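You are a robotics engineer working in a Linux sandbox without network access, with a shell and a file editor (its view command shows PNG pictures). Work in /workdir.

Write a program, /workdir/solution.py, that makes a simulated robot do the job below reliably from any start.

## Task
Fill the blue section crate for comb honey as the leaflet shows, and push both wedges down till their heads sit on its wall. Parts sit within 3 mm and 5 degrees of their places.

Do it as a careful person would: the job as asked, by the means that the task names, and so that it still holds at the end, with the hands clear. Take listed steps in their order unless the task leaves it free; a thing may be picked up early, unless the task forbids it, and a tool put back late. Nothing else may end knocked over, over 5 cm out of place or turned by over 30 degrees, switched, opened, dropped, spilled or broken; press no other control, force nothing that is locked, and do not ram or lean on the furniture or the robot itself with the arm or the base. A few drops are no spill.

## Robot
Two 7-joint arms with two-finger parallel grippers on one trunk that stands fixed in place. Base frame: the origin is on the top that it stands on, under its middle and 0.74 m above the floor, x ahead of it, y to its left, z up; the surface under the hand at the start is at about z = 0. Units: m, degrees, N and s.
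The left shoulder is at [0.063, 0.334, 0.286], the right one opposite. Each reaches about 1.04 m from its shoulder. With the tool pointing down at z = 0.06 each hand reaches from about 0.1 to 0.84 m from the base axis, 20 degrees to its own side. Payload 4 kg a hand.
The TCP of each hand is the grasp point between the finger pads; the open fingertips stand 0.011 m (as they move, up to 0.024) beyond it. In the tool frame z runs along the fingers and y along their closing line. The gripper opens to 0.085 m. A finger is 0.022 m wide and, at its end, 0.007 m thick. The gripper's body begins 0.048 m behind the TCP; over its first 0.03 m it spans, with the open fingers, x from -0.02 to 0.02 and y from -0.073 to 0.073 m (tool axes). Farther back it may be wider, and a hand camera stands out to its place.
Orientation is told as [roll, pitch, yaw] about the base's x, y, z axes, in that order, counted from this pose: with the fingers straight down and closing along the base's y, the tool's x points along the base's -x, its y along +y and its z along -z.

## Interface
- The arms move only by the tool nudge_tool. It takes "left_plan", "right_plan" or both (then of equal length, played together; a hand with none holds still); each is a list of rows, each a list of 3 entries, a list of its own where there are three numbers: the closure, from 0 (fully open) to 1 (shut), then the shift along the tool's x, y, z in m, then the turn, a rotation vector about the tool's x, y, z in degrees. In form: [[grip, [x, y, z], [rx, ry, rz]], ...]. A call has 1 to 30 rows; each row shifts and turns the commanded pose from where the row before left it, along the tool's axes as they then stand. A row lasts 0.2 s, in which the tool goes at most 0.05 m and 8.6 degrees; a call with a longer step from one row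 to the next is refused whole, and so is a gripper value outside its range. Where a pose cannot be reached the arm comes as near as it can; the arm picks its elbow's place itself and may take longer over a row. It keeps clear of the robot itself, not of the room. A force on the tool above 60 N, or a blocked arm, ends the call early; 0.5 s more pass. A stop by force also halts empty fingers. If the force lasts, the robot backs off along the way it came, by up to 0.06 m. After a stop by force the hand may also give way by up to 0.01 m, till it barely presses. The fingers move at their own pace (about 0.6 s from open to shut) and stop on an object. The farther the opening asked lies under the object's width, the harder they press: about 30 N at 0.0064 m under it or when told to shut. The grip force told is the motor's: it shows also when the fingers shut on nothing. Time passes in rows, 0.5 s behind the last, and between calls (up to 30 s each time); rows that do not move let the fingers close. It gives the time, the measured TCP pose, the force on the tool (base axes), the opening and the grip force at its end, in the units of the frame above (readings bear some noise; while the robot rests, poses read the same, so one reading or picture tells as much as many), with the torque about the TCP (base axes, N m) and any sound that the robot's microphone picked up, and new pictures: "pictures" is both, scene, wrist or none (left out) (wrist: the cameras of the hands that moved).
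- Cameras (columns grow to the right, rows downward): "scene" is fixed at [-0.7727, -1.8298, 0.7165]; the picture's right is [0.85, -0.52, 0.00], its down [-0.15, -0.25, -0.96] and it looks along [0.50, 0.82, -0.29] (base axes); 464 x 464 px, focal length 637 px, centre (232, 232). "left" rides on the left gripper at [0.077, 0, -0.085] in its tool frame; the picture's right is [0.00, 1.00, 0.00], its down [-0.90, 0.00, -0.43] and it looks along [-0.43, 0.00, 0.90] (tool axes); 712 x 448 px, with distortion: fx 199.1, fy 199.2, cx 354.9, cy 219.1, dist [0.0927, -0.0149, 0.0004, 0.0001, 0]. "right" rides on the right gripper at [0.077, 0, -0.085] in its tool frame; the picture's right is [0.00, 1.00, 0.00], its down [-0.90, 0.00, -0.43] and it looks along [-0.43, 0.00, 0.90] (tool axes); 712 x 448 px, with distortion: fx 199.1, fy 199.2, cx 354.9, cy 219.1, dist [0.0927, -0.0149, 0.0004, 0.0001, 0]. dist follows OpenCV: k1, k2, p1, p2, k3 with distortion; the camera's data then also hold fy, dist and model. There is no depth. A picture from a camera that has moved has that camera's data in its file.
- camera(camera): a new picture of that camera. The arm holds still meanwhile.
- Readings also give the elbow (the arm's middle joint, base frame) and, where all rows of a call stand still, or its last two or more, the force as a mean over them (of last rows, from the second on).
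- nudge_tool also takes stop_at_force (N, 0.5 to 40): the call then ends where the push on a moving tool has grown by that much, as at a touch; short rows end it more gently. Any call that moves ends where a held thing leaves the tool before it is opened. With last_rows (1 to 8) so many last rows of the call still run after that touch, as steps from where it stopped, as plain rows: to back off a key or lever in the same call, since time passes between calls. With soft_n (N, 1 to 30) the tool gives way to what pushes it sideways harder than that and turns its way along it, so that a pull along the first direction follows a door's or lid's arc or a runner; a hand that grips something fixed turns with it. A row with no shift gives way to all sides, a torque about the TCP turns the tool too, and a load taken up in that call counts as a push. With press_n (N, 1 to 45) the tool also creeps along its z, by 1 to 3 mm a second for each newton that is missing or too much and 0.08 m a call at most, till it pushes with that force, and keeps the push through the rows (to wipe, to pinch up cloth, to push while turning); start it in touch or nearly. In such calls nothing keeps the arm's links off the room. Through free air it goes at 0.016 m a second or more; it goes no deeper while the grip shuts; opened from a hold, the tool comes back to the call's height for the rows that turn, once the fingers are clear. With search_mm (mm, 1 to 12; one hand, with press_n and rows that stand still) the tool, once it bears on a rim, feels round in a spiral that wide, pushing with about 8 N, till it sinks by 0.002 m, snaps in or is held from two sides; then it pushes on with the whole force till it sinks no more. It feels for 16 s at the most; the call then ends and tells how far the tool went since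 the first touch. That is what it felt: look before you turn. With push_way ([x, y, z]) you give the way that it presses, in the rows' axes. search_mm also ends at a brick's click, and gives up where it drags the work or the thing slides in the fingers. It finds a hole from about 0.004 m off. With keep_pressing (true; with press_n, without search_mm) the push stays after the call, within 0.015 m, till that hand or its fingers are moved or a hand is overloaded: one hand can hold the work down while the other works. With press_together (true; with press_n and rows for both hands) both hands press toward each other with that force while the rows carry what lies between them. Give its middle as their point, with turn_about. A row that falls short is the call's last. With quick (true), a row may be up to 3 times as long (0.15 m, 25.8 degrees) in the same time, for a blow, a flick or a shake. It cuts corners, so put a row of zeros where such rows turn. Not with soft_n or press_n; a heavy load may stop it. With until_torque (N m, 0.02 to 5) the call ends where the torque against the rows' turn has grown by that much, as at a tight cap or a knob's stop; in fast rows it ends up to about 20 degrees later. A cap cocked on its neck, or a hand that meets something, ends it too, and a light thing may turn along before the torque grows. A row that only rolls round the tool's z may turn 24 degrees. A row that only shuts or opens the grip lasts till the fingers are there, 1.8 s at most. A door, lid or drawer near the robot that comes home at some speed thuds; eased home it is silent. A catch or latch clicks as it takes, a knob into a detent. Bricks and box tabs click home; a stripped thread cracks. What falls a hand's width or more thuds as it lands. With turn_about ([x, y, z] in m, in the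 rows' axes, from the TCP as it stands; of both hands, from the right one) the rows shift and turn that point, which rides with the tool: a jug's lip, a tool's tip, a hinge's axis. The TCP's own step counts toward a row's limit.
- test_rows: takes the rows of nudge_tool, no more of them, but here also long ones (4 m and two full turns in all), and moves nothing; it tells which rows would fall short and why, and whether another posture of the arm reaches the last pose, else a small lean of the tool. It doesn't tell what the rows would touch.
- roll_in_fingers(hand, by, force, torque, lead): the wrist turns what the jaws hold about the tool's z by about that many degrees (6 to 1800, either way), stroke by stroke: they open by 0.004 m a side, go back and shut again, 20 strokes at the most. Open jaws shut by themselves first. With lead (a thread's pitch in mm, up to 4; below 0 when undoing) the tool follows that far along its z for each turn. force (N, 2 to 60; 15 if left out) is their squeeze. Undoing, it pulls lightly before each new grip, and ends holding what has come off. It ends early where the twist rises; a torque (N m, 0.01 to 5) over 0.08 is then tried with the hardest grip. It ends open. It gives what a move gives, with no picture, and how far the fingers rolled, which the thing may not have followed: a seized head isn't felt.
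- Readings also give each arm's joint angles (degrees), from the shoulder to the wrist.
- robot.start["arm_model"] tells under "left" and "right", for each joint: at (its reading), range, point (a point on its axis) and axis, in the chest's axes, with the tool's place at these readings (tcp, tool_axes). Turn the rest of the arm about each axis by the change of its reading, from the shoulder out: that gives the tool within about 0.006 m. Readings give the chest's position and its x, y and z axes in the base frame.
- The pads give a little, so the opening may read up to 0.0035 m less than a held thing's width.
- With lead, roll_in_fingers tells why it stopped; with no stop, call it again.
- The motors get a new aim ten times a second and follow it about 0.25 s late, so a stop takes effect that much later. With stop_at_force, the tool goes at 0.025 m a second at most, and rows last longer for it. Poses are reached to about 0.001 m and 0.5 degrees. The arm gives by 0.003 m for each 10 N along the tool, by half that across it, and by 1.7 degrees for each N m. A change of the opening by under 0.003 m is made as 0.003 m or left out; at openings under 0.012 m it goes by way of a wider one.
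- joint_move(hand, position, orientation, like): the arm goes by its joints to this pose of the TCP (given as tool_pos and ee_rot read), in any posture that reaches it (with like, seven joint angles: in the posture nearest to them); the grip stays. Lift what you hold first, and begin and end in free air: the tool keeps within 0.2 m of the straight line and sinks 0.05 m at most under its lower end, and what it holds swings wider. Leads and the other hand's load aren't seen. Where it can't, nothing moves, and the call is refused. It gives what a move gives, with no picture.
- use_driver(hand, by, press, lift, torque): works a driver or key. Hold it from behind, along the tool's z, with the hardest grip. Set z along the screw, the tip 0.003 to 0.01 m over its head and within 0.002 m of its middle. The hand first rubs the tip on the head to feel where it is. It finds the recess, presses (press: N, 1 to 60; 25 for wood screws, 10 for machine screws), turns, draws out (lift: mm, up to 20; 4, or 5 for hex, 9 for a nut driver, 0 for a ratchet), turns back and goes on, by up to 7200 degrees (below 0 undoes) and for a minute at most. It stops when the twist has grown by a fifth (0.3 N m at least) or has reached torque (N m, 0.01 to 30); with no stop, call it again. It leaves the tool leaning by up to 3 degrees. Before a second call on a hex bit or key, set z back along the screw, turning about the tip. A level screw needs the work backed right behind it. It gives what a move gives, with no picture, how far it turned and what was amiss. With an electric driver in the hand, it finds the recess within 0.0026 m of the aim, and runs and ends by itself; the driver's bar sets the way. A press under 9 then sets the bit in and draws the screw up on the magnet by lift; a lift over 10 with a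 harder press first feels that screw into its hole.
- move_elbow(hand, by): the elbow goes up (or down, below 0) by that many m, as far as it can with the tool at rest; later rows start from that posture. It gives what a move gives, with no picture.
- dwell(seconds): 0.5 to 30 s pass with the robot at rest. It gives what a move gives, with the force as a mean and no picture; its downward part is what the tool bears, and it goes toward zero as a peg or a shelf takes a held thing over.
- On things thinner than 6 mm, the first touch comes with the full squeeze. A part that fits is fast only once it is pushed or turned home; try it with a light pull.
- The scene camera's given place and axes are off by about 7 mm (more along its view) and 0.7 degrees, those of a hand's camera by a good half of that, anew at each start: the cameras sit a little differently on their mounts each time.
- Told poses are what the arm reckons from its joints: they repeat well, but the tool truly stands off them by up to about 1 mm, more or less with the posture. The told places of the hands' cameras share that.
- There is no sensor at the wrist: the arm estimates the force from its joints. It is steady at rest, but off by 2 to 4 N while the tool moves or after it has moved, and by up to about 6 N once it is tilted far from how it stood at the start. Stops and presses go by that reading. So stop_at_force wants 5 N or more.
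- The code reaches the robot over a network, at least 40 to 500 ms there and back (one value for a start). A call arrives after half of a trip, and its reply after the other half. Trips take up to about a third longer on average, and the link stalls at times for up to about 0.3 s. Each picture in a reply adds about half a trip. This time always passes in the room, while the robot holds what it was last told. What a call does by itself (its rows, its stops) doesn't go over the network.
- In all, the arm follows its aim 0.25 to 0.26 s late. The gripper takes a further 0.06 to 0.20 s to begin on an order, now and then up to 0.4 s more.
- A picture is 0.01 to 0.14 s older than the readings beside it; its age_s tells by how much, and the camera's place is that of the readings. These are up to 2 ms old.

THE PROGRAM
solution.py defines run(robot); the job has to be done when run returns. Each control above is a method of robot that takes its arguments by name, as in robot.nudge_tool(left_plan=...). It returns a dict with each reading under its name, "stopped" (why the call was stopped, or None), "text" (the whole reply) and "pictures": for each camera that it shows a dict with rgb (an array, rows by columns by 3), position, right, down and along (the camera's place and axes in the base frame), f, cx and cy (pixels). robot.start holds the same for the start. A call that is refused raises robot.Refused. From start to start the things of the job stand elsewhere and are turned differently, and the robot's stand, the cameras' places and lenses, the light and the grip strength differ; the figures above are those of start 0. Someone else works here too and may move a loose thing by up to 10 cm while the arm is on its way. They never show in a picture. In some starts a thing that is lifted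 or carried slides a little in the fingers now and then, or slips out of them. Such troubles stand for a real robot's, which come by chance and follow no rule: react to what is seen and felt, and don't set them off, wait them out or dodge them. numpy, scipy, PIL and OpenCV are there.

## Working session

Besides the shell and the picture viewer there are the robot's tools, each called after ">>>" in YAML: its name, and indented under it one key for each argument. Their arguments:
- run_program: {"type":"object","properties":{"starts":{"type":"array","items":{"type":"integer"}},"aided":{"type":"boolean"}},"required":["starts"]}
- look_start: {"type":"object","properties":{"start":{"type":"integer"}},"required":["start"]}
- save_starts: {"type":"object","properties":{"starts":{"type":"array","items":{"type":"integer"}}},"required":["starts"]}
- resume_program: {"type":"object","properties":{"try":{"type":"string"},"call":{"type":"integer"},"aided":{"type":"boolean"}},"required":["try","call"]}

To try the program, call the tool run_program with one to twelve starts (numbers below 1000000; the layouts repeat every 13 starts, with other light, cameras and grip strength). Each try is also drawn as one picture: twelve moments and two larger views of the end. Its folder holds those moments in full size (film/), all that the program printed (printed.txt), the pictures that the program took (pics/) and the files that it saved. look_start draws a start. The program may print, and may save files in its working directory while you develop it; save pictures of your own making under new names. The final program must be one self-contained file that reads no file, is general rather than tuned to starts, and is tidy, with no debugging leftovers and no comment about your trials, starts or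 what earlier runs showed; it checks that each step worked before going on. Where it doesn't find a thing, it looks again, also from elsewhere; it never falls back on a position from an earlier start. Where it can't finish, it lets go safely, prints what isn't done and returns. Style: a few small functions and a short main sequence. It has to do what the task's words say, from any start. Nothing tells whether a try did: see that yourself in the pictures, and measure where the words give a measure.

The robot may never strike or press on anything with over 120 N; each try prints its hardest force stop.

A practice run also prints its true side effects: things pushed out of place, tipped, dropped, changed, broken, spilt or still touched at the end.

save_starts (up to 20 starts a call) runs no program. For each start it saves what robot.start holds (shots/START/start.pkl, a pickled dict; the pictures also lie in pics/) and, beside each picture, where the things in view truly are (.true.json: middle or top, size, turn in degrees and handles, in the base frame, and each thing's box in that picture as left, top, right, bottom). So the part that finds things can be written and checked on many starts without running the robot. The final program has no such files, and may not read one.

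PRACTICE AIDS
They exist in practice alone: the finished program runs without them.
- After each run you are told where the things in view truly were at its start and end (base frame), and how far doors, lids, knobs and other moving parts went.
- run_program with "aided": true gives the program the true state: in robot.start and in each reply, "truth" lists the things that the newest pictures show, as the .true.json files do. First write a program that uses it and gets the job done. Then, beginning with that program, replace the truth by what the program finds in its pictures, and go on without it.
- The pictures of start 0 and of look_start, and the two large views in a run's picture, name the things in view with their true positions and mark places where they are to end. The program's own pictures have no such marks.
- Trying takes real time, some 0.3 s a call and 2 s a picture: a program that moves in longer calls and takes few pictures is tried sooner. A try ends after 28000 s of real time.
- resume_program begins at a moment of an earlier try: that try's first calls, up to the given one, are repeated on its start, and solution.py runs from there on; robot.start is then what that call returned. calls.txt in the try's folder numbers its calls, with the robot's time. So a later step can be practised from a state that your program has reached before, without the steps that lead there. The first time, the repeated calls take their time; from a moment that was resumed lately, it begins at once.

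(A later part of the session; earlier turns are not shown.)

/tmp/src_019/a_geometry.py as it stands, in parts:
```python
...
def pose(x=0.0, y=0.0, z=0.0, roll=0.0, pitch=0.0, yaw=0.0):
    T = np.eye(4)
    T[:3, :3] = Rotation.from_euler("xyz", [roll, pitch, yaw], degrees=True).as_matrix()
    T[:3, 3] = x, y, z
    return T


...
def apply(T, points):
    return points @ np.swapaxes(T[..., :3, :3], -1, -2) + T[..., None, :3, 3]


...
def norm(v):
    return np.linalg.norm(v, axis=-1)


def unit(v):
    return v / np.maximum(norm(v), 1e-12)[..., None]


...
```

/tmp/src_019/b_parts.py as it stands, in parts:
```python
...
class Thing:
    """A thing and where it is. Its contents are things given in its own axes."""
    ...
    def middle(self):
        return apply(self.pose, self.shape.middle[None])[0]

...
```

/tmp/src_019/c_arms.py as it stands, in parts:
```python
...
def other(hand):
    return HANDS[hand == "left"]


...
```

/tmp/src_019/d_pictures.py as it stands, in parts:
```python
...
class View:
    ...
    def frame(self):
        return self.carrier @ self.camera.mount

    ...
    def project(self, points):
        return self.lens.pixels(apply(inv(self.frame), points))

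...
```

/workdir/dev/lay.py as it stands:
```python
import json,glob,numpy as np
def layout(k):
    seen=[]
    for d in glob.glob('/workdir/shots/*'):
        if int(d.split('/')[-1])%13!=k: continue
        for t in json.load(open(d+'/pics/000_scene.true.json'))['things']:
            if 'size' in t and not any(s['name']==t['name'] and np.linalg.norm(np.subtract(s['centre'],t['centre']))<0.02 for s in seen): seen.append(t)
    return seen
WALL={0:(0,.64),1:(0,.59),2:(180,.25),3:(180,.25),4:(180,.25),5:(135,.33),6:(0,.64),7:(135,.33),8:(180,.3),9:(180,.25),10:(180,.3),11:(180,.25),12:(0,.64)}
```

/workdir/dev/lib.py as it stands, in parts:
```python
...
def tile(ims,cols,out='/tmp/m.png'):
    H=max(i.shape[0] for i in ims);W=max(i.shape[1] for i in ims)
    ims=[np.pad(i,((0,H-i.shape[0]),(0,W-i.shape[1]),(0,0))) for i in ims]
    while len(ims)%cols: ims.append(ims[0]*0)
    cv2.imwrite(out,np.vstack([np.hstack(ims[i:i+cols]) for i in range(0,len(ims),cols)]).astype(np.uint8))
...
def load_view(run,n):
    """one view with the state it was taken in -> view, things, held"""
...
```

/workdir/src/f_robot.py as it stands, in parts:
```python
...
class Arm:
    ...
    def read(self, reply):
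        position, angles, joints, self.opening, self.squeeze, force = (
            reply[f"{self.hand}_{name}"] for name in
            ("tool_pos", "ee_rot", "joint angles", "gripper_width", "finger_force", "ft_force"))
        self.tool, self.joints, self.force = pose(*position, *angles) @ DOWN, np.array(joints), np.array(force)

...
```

>>> run_program:
  starts: [0,8,9,11,12,17,20,22,101]
  aided: true

```text
start 0: the program ran to its end; ended at 901 s after 500 calls; force stops 0; side effects: none; picture: runs/020_start0/film.png
truly, at the start (base frame, m): section crate middle [0.216, -0.371, 0.038], turned 90.0 degrees; slotted separator middle [0.238, -0.698, 0.047], turned -80.0 degrees; honey section middle [0.01, -0.211, 0.054], turned -78.0 degrees; honey section middle [0.094, -0.151, 0.054], turned -90.0 degrees; honey section middle [0.192, -0.138, 0.054], turned -95.0 degrees; honey section middle [0.284, -0.156, 0.054], turned -74.0 degrees; follower board middle [0.287, -0.689, 0.078], turned -80.0 degrees; wedge middle [0.123, -0.543, 0.051], turned -93.0 degrees; wedge middle [0.118, -0.612, 0.051], turned -93.0 degrees; wedge rack middle [0.119, -0.577, 0.03], turned -93.0 degrees; board rack middle [0.263, -0.693, 0.021], turned -80.0 degrees; yellow fittings box lid flap middle [0.165, -1.015, 0.002], turned to 0.0 degrees (shut 90.0, open 0.0); yellow fittings box left lid wing middle [0.064, -1.102, 0.002], turned to 0.0 degrees (shut 90.0, open 0.0); yellow fittings box lid middle [0.165, -1.105, 0.002], turned to 0.0 degrees (shut 90.0, open 0.0)
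truly, at the end (base frame, m): section crate middle [0.214, -0.373, 0.038], turned 91.0 degrees; slotted separator middle [0.203, -0.373, 0.051], turned -89.0 degrees; honey section middle [0.178, -0.429, 0.059], turned 91.0 degrees; honey section middle [0.176, -0.319, 0.059], turned -89.0 degrees; honey section middle [0.227, -0.319, 0.059], turned -89.0 degrees; honey section middle [0.229, -0.428, 0.059], turned -89.0 degrees; follower board middle [0.257, -0.373, 0.073], turned -89.0 degrees; wedge middle [0.272, -0.307, 0.064], turned 91.0 degrees; wedge middle [0.274, -0.437, 0.064], turned 91.0 degrees; wedge rack middle [0.119, -0.576, 0.03], turned -94.0 degrees; cracked disc middle [0.065, 0.675, 0.009], turned -130.0 degrees; board rack middle [0.263, -0.693, 0.021], turned -80.0 degrees
truly, parts that move: yellow fittings box lid flap turns from 90 (shut) to 0 (open) degrees: 0 at the start, 0 to 0 on the way, 0 at the end; yellow fittings box left lid wing turns from 90 (shut) to 0 (open) degrees: 0 at the start, 0 to 0 on the way, 0 at the end; yellow fittings box lid turns from 90 (shut) to 0 (open) degrees: 0 at the start, 0 to 0 on the way, 0 at the end; yellow fittings box right lid wing turns from 90 (shut) to 0 (open) degrees: 0 at the start, 0 to 0 on the way, 0 at the end
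Trouble: the wedge slipped out
The crate is filled and wedged.

start 8: the program ran to its end; ended at 744 s after 454 calls; force stops 0; side effects: none; picture: runs/020_start8/film.png
truly, at the start (base frame, m): section crate middle [0.167, 0.547, 0.038], turned 86.0 degrees; slotted separator middle [0.137, 0.801, 0.047], turned 90.0 degrees; honey section middle [0.326, 0.46, 0.054], turned -67.0 degrees; honey section middle [0.255, 0.283, 0.054], turned 81.0 degrees; honey section middle [0.013, 0.204, 0.054], turned 90.0 degrees; honey section middle [0.009, 0.49, 0.054], turned 91.0 degrees; follower board middle [0.087, 0.801, 0.078], turned 90.0 degrees; wedge middle [0.339, 0.685, 0.051], turned 90.0 degrees; wedge middle [0.34, 0.755, 0.051], turned 90.0 degrees; board rack middle [0.112, 0.801, 0.021], turned 90.0 degrees; wedge rack middle [0.341, 0.72, 0.03], turned 90.0 degrees; scrap tray middle [0.225, -0.055, 0.015], turned 90.0 degrees; section crate leaflet middle [-0.159, 0.593, 0.133], turned 88.0 degrees
truly, at the end (base frame, m): section crate middle [0.17, 0.547, 0.038], turned 85.0 degrees; slotted separator middle [0.159, 0.549, 0.051], turned 85.0 degrees; honey section middle [0.189, 0.601, 0.059], turned -95.0 degrees; honey section middle [0.179, 0.491, 0.059], turned 85.0 degrees; honey section middle [0.138, 0.605, 0.059], turned -95.0 degrees; honey section middle [0.128, 0.497, 0.059], turned 85.0 degrees; follower board middle [0.213, 0.543, 0.073], turned 85.0 degrees; wedge middle [0.223, 0.477, 0.064], turned 85.0 degrees; wedge middle [0.234, 0.607, 0.064], turned 85.0 degrees; section crate leaflet middle [-0.159, 0.593, 0.133], turned 88.0 degrees; new disc middle [0.155, -0.525, 0.009], turned 160.0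 degrees; board rack middle [0.112, 0.801, 0.021], turned 90.0 degrees; cracked disc middle [0.285, -0.525, 0.009], turned 50.0 degrees; wedge rack middle [0.341, 0.72, 0.03], turned 90.0 degrees
truly, parts that move: yellow fittings box lid flap turns from 90 (shut) to 0 (open) degrees: 0 at the start, 0 to 0 on the way, 0 at the end; yellow fittings box lid turns from 90 (shut) to 0 (open) degrees: 0 at the start, 0 to 0 on the way, 0 at the end
The crate is filled and wedged.

start 9: the program ran to its end; ended at 850 s after 463 calls; force stops 0; side effects: none; picture: runs/020_start9/film.png
truly, at the start (base frame, m): section crate middle [0.248, -0.282, 0.038], turned -173.0 degrees; slotted separator middle [0.168, -0.041, 0.047], turned 87.0 degrees; honey section middle [0.363, -0.463, 0.054], turned 96.0 degrees; honey section middle [0.069, -0.461, 0.054], turned 45.0 degrees; honey section middle [0.269, -0.461, 0.054], turned 69.0 degrees; honey section middle [0.083, -0.575, 0.054], turned 160.0 degrees; follower board middle [0.118, -0.038, 0.078], turned 87.0 degrees; wedge middle [0.282, -0.138, 0.051], turned 100.0 degrees; wedge middle [0.27, -0.069, 0.051], turned 100.0 degrees; wedge rack middle [0.278, -0.104, 0.03], turned 100.0 degrees
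truly, at the end (base frame, m): section crate middle [0.25, -0.281, 0.038], turned -174.0 degrees; slotted separator middle [0.251, -0.292, 0.051], turned 6.0 degrees; honey section middle [0.304, -0.261, 0.059], turned -174.0 degrees; honey section middle [0.196, -0.272, 0.059], turned -174.0 degrees; honey section middle [0.199, -0.323, 0.059], turned -174.0 degrees; honey section middle [0.308, -0.312, 0.059], turned -174.0 degrees; follower board middle [0.245, -0.238, 0.073], turned -174.0 degrees; wedge middle [0.179, -0.229, 0.064], turned -174.0 degrees; wedge middle [0.309, -0.216, 0.064], turned -174.0 degrees; section crate leaflet middle [-0.115, -0.384, 0.133], turned 85.0 degrees; yellow fittings box lid middle [0.235, 0.405, 0.002], turned to 0.0 degrees (shut 90.0, open 0.0)
truly, parts that move: yellow fittings box right side turns from 90 (shut) to 0 (open) degrees: 0 at the start, 0 to 0 on the way, 0 at the end; yellow fittings box right front ear turns from 90 (shut) to 0 (open) degrees: -0 at the start, -0 to -0 on the way, -0 at the end; yellow fittings box right back ear turns from 90 (shut) to 0 (open) degrees: 0 at the start, 0 to 0 on the way, 0 at the end; yellow fittings box front wall turns from 90 (shut) to 0 (open) degrees: -0 at the start, -0 to -0 on the way, -0 at the end; yellow fittings box left lid wing turns from 90 (shut) to 0 (open) degrees: 0 at the start, 0 to 0 on the way, 0 at the end; yellow fittings box left back ear turns from 90 (shut) to 0 (open) degrees: 0 at the start, 0 to 0 on the way, 0 at the end; yellow fittings box lid turns from 90 (shut) to 0 (open) degrees: 0 at the start, 0 to 0 on the way, 0 at the end; yellow fittings box back wall turns from 90 (shut) to 0 (open) degrees: -0 at the start, -0 to -0 on the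 way, -0 at the end
The crate is filled and wedged.

start 11: the program ran to its end; ended at 749 s after 443 calls; force stops 0; side effects: none; picture: runs/020_start11/film.png
truly, at the start (base frame, m): section crate middle [0.223, 0.246, 0.038], turned 87.0 degrees; slotted separator middle [0.238, 0.569, 0.047], turned 105.0 degrees; honey section middle [0.396, 0.171, 0.054], turned 99.0 degrees; honey section middle [0.229, 0.026, 0.054], turned 105.0 degrees; honey section middle [0.389, 0.331, 0.054], turned 22.0 degrees; honey section middle [0.077, 0.192, 0.054], turned -54.0 degrees; follower board middle [0.19, 0.556, 0.078], turned 105.0 degrees; wedge middle [0.344, 0.434, 0.051], turned 89.0 degrees; wedge middle [0.345, 0.504, 0.051], turned 89.0 degrees; wedge rack middle [0.347, 0.469, 0.03], turned 89.0 degrees; board rack middle [0.214, 0.563, 0.021], turned 105.0 degrees
truly, at the end (base frame, m): section crate middle [0.224, 0.244, 0.038], turned 87.0 degrees; slotted separator middle [0.213, 0.245, 0.051], turned -93.0 degrees; honey section middle [0.235, 0.188, 0.059], turned 87.0 degrees; honey section middle [0.184, 0.191, 0.059], turned 87.0 degrees; honey section middle [0.19, 0.301, 0.059], turned 87.0 degrees; honey section middle [0.241, 0.296, 0.059], turned -93.0 degrees; follower board middle [0.268, 0.242, 0.073], turned 87.0 degrees; wedge middle [0.287, 0.305, 0.064], turned 87.0 degrees; wedge middle [0.28, 0.176, 0.064], turned 88.0 degrees; board rack middle [0.213, 0.562, 0.021], turned 105.0 degrees; new disc middle [0.205, -0.775, 0.009], turned 160.0 degrees
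truly, parts that move: yellow fittings box lid flap turns from 90 (shut) to 0 (open) degrees: 0 at the start, 0 to 0 on the way, 0 at the end
The crate is filled and wedged.

start 12: the program ran to its end; ended at 1131 s after 599 calls; force stops 0; side effects: none; picture: runs/020_start12/film.png
truly, at the start (base frame, m): section crate middle [0.275, -0.481, 0.038], turned -177.0 degrees; slotted separator middle [0.199, -0.71, 0.047], turned -63.0 degrees; honey section middle [0.004, -0.205, 0.054], turned -132.0 degrees; honey section middle [0.032, -0.501, 0.054], turned -33.0 degrees; honey section middle [0.132, -0.161, 0.054], turned -102.0 degrees; honey section middle [0.238, -0.29, 0.054], turned -116.0 degrees; follower board middle [0.244, -0.687, 0.078], turned -63.0 degrees; wedge middle [0.053, -0.675, 0.051], turned -93.0 degrees; wedge middle [0.049, -0.745, 0.051], turned -93.0 degrees; section crate leaflet middle [0.514, -0.385, 0.133], turned -87.0 degrees; board rack middle [0.222, -0.698, 0.021], turned -63.0 degrees
truly, at the end (base frame, m): section crate middle [0.269, -0.478, 0.038], turned -177.0 degrees; slotted separator middle [0.269, -0.489, 0.051], turned 3.0 degrees; honey section middle [0.213, -0.467, 0.059], turned -177.0 degrees; honey section middle [0.216, -0.518, 0.059], turned 3.0 degrees; honey section middle [0.322, -0.461, 0.059], turned -177.0 degrees; honey section middle [0.325, -0.512, 0.059], turned -177.0 degrees; follower board middle [0.265, -0.434, 0.073], turned -177.0 degrees; wedge middle [0.2, -0.422, 0.064], turned -177.0 degrees; wedge middle [0.33, -0.415, 0.064], turned -177.0 degrees; wedge rack middle [0.049, -0.71, 0.03], turned -93.0 degrees; cracked disc middle [0.065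, 0.625, 0.009], turned -130.0 degrees; board rack middle [0.222, -0.698, 0.021], turned -63.0 degrees
truly, parts that move: yellow fittings box lid flap turns from 90 (shut) to 0 (open) degrees: 0 at the start, 0 to 0 on the way, 0 at the end; yellow fittings box right lid wing turns from 90 (shut) to 0 (open) degrees: 0 at the start, 0 to 0 on the way, 0 at the end; yellow fittings box lid turns from 90 (shut) to 0 (open) degrees: 0 at the start, 0 to 0 on the way, 0 at the end; yellow fittings box left lid wing turns from 90 (shut) to 0 (open) degrees: 0 at the start, 0 to 0 on the way, 0 at the end
Trouble: the section slipped out
Trouble: the follower slipped out
The crate is filled and wedged.

start 17: the program ran to its end; ended at 931 s after 486 calls; force stops 0; side effects: none; picture: runs/020_start17/film.png
truly, at the start (base frame, m): section crate middle [0.207, -0.338, 0.038], turned 93.0 degrees; slotted separator middle [0.18, -0.062, 0.047], turned 71.0 degrees; honey section middle [0.372, -0.55, 0.054], turned 75.0 degrees; honey section middle [0.362, -0.285, 0.054], turned -43.0 degrees; honey section middle [0.21, -0.562, 0.054], turned 3.0 degrees; honey section middle [0.067, -0.468, 0.054], turned 73.0 degrees; follower board middle [0.132, -0.046, 0.078], turned 71.0 degrees; wedge middle [0.319, -0.106, 0.051], turned 58.0 degrees; wedge middle [0.355, -0.046, 0.051], turned 58.0 degrees; wedge rack middle [0.339, -0.077, 0.03], turned 58.0 degrees
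truly, at the end (base frame, m): section crate middle [0.209, -0.337, 0.038], turned 94.0 degrees; slotted separator middle [0.198, -0.338, 0.051], turned 94.0 degrees; honey section middle [0.227, -0.391, 0.059], turned 94.0 degrees; honey section middle [0.22, -0.281, 0.059], turned -86.0 degrees; honey section middle [0.169, -0.284, 0.059], turned 94.0 degrees; honey section middle [0.175, -0.394, 0.059], turned 93.0 degrees; follower board middle [0.253, -0.334, 0.073], turned 94.0 degrees; wedge middle [0.272, -0.398, 0.064], turned 94.0 degrees; wedge middle [0.264, -0.268, 0.064], turned 93.0 degrees; fittings box leaflet middle [-0.094, 0.55, 0.133], turned 90.0 degrees; yellow fittings box right side middle [0.124, 0.602, 0.002], turned to 0.0 degrees (shut 90.0, open 0.0); yellow fittings box right back ear middle [0.125, 0.501, 0.002], turned to 0.0 degrees (shut 90.0, open 0.0); yellow fittings box middle [0.235, 0.602, 0.002], turned 180.0 degrees; yellow fittings box front wall middle [0.235, 0.702, 0.002], turned to -0.0 degrees (shut 90.0, open 0.0); yellow fittings box inner wall middle [0.235, 0.757, 0.002], turned to 0.0 degrees (shut 90.0, open 0.0); yellow fittings box back wall middle [0.235, 0.501, 0.002], turned to -0.0 degrees (shut 90.0, open 0.0)
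truly, parts that move: yellow fittings box left back ear turns from 90 (shut) to 0 (open) degrees: 0 at the start, 0 to 0 on the way, 0 at the end; yellow fittings box left side turns from 90 (shut) to 0 (open) degrees: 0 at the start, 0 to 0 on the way, 0 at the end; yellow fittings box left lid wing turns from 90 (shut) to 0 (open) degrees: 0 at the start, 0 to 0 on the way, 0 at the end; yellow fittings box left front ear turns from 90 (shut) to 0 (open) degrees: -0 at the start, -0 to -0 on the way, -0 at the end; yellow fittings box back wall turns from 90 (shut) to 0 (open) degrees: -0 at the start, -0 to -0 on the way, -0 at the end; yellow fittings box right side turns from 90 (shut) to 0 (open) degrees: 0 at the start, 0 to 0 on the way, 0 at the end; yellow fittings box right back ear turns from 90 (shut) to 0 (open) degrees: 0 at the start, 0 to 0 on the way, 0 at the end; yellow fittings box front wall turns from 90 (shut) to 0 (open) degrees: -0 at the start, -0 to -0 on the way, -0 at the end
Trouble: the wedge slipped out
The crate is filled and wedged.

start 20: the program ran to its end; ended at 732 s after 435 calls; force stops 0; side effects: none; picture: runs/020_start20/film.png
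truly, at the start (base frame, m): section crate middle [0.451, 0.285, 0.038], turned -119.0 degrees; slotted separator middle [0.72, 0.464, 0.047], turned 55.0 degrees; honey section middle [0.137, 0.226, 0.054], turned -43.0 degrees; honey section middle [0.609, 0.194, 0.054], turned 104.0 degrees; honey section middle [0.366, -0.06, 0.054], turned 129.0 degrees; honey section middle [0.526, 0.08, 0.054], turned 124.0 degrees; follower board middle [0.679, 0.493, 0.078], turned 55.0 degrees; wedge middle [0.711, 0.287, 0.051], turned 66.0 degrees; wedge middle [0.739, 0.351, 0.051], turned 66.0 degrees; section crate leaflet middle [0.384, 0.588, 0.133], turned 43.0 degrees; board rack middle [0.7, 0.479, 0.021], turned 55.0 degrees; wedge rack middle [0.727, 0.318, 0.03], turned 66.0 degrees
truly, at the end (base frame, m): section crate middle [0.451, 0.285, 0.038], turned -119.0 degrees; slotted separator middle [0.461, 0.28, 0.051], turned 61.0 degrees; honey section middle [0.411, 0.244, 0.059], turned -119.0 degrees; honey section middle [0.457, 0.22, 0.059], turned 60.0 degrees; honey section middle [0.51, 0.315, 0.059], turned -119.0 degrees; honey section middle [0.465, 0.34, 0.059], turned -119.0 degrees; follower board middle [0.413, 0.307, 0.073], turned 61.0 degrees; wedge middle [0.368, 0.258, 0.064], turned -119.0 degrees; wedge middle [0.431, 0.37, 0.064], turned -119.0 degrees; section crate leaflet middle [0.384, 0.588, 0.133], turned 43.0 degrees; cracked disc middle [-0.169, -0.573, 0.009], turned 5.0 degrees
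truly, parts that move: yellow fittings box lid flap turns from 90 (shut) to 0 (open) degrees: 0 at the start, 0 to 0 on the way, 0 at the end
The crate is filled and wedged.

start 22: the program ran to its end; ended at 868 s after 468 calls; force stops 0; side effects: none; picture: runs/020_start22/film.png
truly, at the start (base frame, m): section crate middle [0.248, -0.282, 0.038], turned -173.0 degrees; slotted separator middle [0.168, -0.041, 0.047], turned 87.0 degrees; honey section middle [0.363, -0.463, 0.054], turned 96.0 degrees; honey section middle [0.069, -0.461, 0.054], turned 45.0 degrees; honey section middle [0.269, -0.461, 0.054], turned 69.0 degrees; honey section middle [0.083, -0.575, 0.054], turned 160.0 degrees; follower board middle [0.118, -0.038, 0.078], turned 87.0 degrees; wedge middle [0.282, -0.138, 0.051], turned 100.0 degrees; wedge middle [0.27, -0.069, 0.051], turned 100.0 degrees; wedge rack middle [0.278, -0.104, 0.03], turned 100.0 degrees
truly, at the end (base frame, m): section crate middle [0.249, -0.279, 0.038], turned -174.0 degrees; slotted separator middle [0.25, -0.29, 0.051], turned 6.0 degrees; honey section middle [0.302, -0.259, 0.059], turned -174.0 degrees; honey section middle [0.194, -0.27, 0.059], turned -174.0 degrees; honey section middle [0.198, -0.321, 0.059], turned -174.0 degrees; honey section middle [0.307, -0.31, 0.059], turned -174.0 degrees; follower board middle [0.244, -0.236, 0.073], turned -174.0 degrees; wedge middle [0.178, -0.227, 0.064], turned -174.0 degrees; wedge middle [0.307, -0.213, 0.064], turned -174.0 degrees; fittings box leaflet middle [-0.094, 0.55, 0.133], turned 90.0 degrees; yellow fittings box middle [0.235, 0.602, 0.002], turned 180.0 degrees; section crate leaflet middle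 [-0.115, -0.384, 0.133], turned 85.0 degrees; yellow fittings box back wall middle [0.235, 0.501, 0.002], turned to -0.0 degrees (shut 90.0, open 0.0); yellow fittings box right lid wing middle [0.135, 0.402, 0.002], turned to 0.0 degrees (shut 90.0, open 0.0); yellow fittings box lid middle [0.235, 0.405, 0.002], turned to 0.0 degrees (shut 90.0, open 0.0); yellow fittings box left side middle [0.346, 0.602, 0.002], turned to 0.0 degrees (shut 90.0, open 0.0)
truly, parts that move: yellow fittings box left back ear turns from 90 (shut) to 0 (open) degrees: 0 at the start, 0 to 0 on the way, 0 at the end; yellow fittings box left side turns from 90 (shut) to 0 (open) degrees: 0 at the start, 0 to 0 on the way, 0 at the end; yellow fittings box left lid wing turns from 90 (shut) to 0 (open) degrees: 0 at the start, 0 to 0 on the way, 0 at the end; yellow fittings box back wall turns from 90 (shut) to 0 (open) degrees: -0 at the start, -0 to -0 on the way, -0 at the end; yellow fittings box lid turns from 90 (shut) to 0 (open) degrees: 0 at the start, 0 to 0 on the way, 0 at the end; yellow fittings box right side turns from 90 (shut) to 0 (open) degrees: 0 at the start, 0 to 0 on the way, 0 at the end; yellow fittings box right lid wing turns from 90 (shut) to 0 (open) degrees: 0 at the start, 0 to 0 on the way, 0 at the end; yellow fittings box right front ear turns from 90 (shut) to 0 (open) degrees: -0 at the start, -0 to -0 on the way, -0 at the end
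The crate is filled and wedged.

start 101: the program ran to its end; ended at 1018 s after 563 calls; force stops 0; side effects: none; picture: runs/020_start101/film.png
truly, at the start (base frame, m): section crate middle [0.197, 0.516, 0.038], turned 176.0 degrees; slotted separator middle [0.113, 0.74, 0.047], turned 112.0 degrees; honey section middle [0.338, 0.195, 0.054], turned 90.0 degrees; honey section middle [0.161, 0.224, 0.054], turned 98.0 degrees; honey section middle [0.22, 0.379, 0.054], turned 19.0 degrees; honey section middle [0.028, 0.215, 0.054], turned -141.0 degrees; follower board middle [0.067, 0.722, 0.078], turned 112.0 degrees; wedge middle [0.264, 0.685, 0.051], turned 106.0 degrees; wedge middle [0.244, 0.752, 0.051], turned 106.0 degrees; wedge rack middle [0.256, 0.719, 0.03], turned 106.0 degrees; board rack middle [0.09, 0.731, 0.021], turned 112.0 degrees; scrap tray middle [0.225, -0.155, 0.015], turned 90.0 degrees
truly, at the end (base frame, m): section crate middle [0.198, 0.516, 0.038], turned 176.0 degrees; slotted separator middle [0.198, 0.505, 0.051], turned 176.0 degrees; honey section middle [0.254, 0.527, 0.059], turned 176.0 degrees; honey section middle [0.14, 0.483, 0.059], turned 176.0 degrees; honey section middle [0.25, 0.475, 0.059], turned -4.0 degrees; honey section middle [0.145, 0.534, 0.059], turned 86.0 degrees; follower board middle [0.201, 0.559, 0.073], turned -4.0 degrees; wedge middle [0.267, 0.57, 0.064], turned 176.0 degrees; wedge middle [0.137, 0.579, 0.064], turned 176.0 degrees; board rack middle [0.09, 0.731, 0.021], turned 112.0 degrees; new disc middle [0.155, -0.625, 0.009], turned 160.0 degrees; wedge rack middle [0.256, 0.719, 0.03], turned 106.0 degrees; section crate leaflet middle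 [-0.155, 0.403, 0.133], turned 94.0 degrees; cracked disc middle [0.285, -0.625, 0.009], turned 50.0 degrees
truly, parts that move: yellow fittings box lid flap turns from 90 (shut) to 0 (open) degrees: 0 at the start, 0 to 0 on the way, 0 at the end; yellow fittings box left lid wing turns from 90 (shut) to 0 (open) degrees: 0 at the start, 0 to 0 on the way, 0 at the end; yellow fittings box lid turns from 90 (shut) to 0 (open) degrees: 0 at the start, 0 to 0 on the way, 0 at the end
Trouble: the section slipped out
The crate is filled and wedged.
```

```bash
cd /workdir && grep -E 'PLAN|TROUBLE|FALLEN|UNSEATED' runs/020_start101/log.txt | cut -c1-150 | head -8; cat > /tmp/a.py <<'E'
exec(open('/workdir/dev/lib.py').read())
ims=[]
for run in ['020_start101','020_start8','020_start11']:
    best=[]
    for n in range(12,110):
        v,th,held=load_view(run,n); o=v.d['arms'][other(v.name)]
        if o['load'] and o['load'][0]=='section':
            s=Thing('section',o['tool']@o['load'][1]); e=v.frame[:3,3]-s.middle
            if s.middle[2]>0.16: best.append((abs(unit(e)@s.pose[:3,1])/norm(e),n,v,s))
    for _,n,v,s in sorted(best,key=lambda b:-b[0])[:3:2]:
        g=np.stack(np.meshgrid(np.linspace(-.08,.08,420),np.linspace(.134,-.026,420)),-1); P=apply(s.pose,np.stack([g[...,0],0*g[...,0],g[...,1]],-1))
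        ims.append(cv2.remap(v.rgb,v.project(P).astype(np.float32),None,cv2.INTER_CUBIC)[...,::-1].clip(0,255))
tile(ims,3)
E
OMP_NUM_THREADS=1 python /tmp/a.py
```

```text
[79] PLAN the separator [0.    0.011 0.013] w3 left effort 4.4 part [0.114 0.74  0.01 ] grasp [-0.064  0.     0.072] z [ 0.174  0.    -0.985] x [ 0.98
[155] PLAN a section of the back row [0.054 0.037 0.005] w48 left effort 7.3 part [ 0.16   0.224 -0.001] grasp [-0.036  0.     0.11 ] z [ 0.5    0.   
[254] PLAN a section of the back row [-0.054  0.037  0.005] w48 left effort 4.8 part [ 0.22   0.379 -0.001] grasp [0.032 0.    0.109] z [-0.342  0.   
[335] PLAN a section of the front row [ 0.054 -0.015  0.005] w48 left effort 11.7 part [ 0.029  0.215 -0.001] grasp [-0.032  0.     0.109] z [ 0.342  
[378] TROUBLE the section slipped out
[496] FALLEN section v74 [0.217 0.055 0.023] up [0.001 1.    0.002] low -0.0009
[496] PLAN a section of the front row [-0.054 -0.015  0.005] w48 left effort 2.5 part [ 0.338  0.194 -0.001] grasp [0.    0.    0.107] z [ 0.  0. -1.]
[573] PLAN a stop [-0.     0.173  0.055] w3 right effort 11.0 part [0.214 0.001 0.023] grasp [0.012 0.03  0.106] z [-0.5   -0.866  0.   ] x [ 0.866 -0
```

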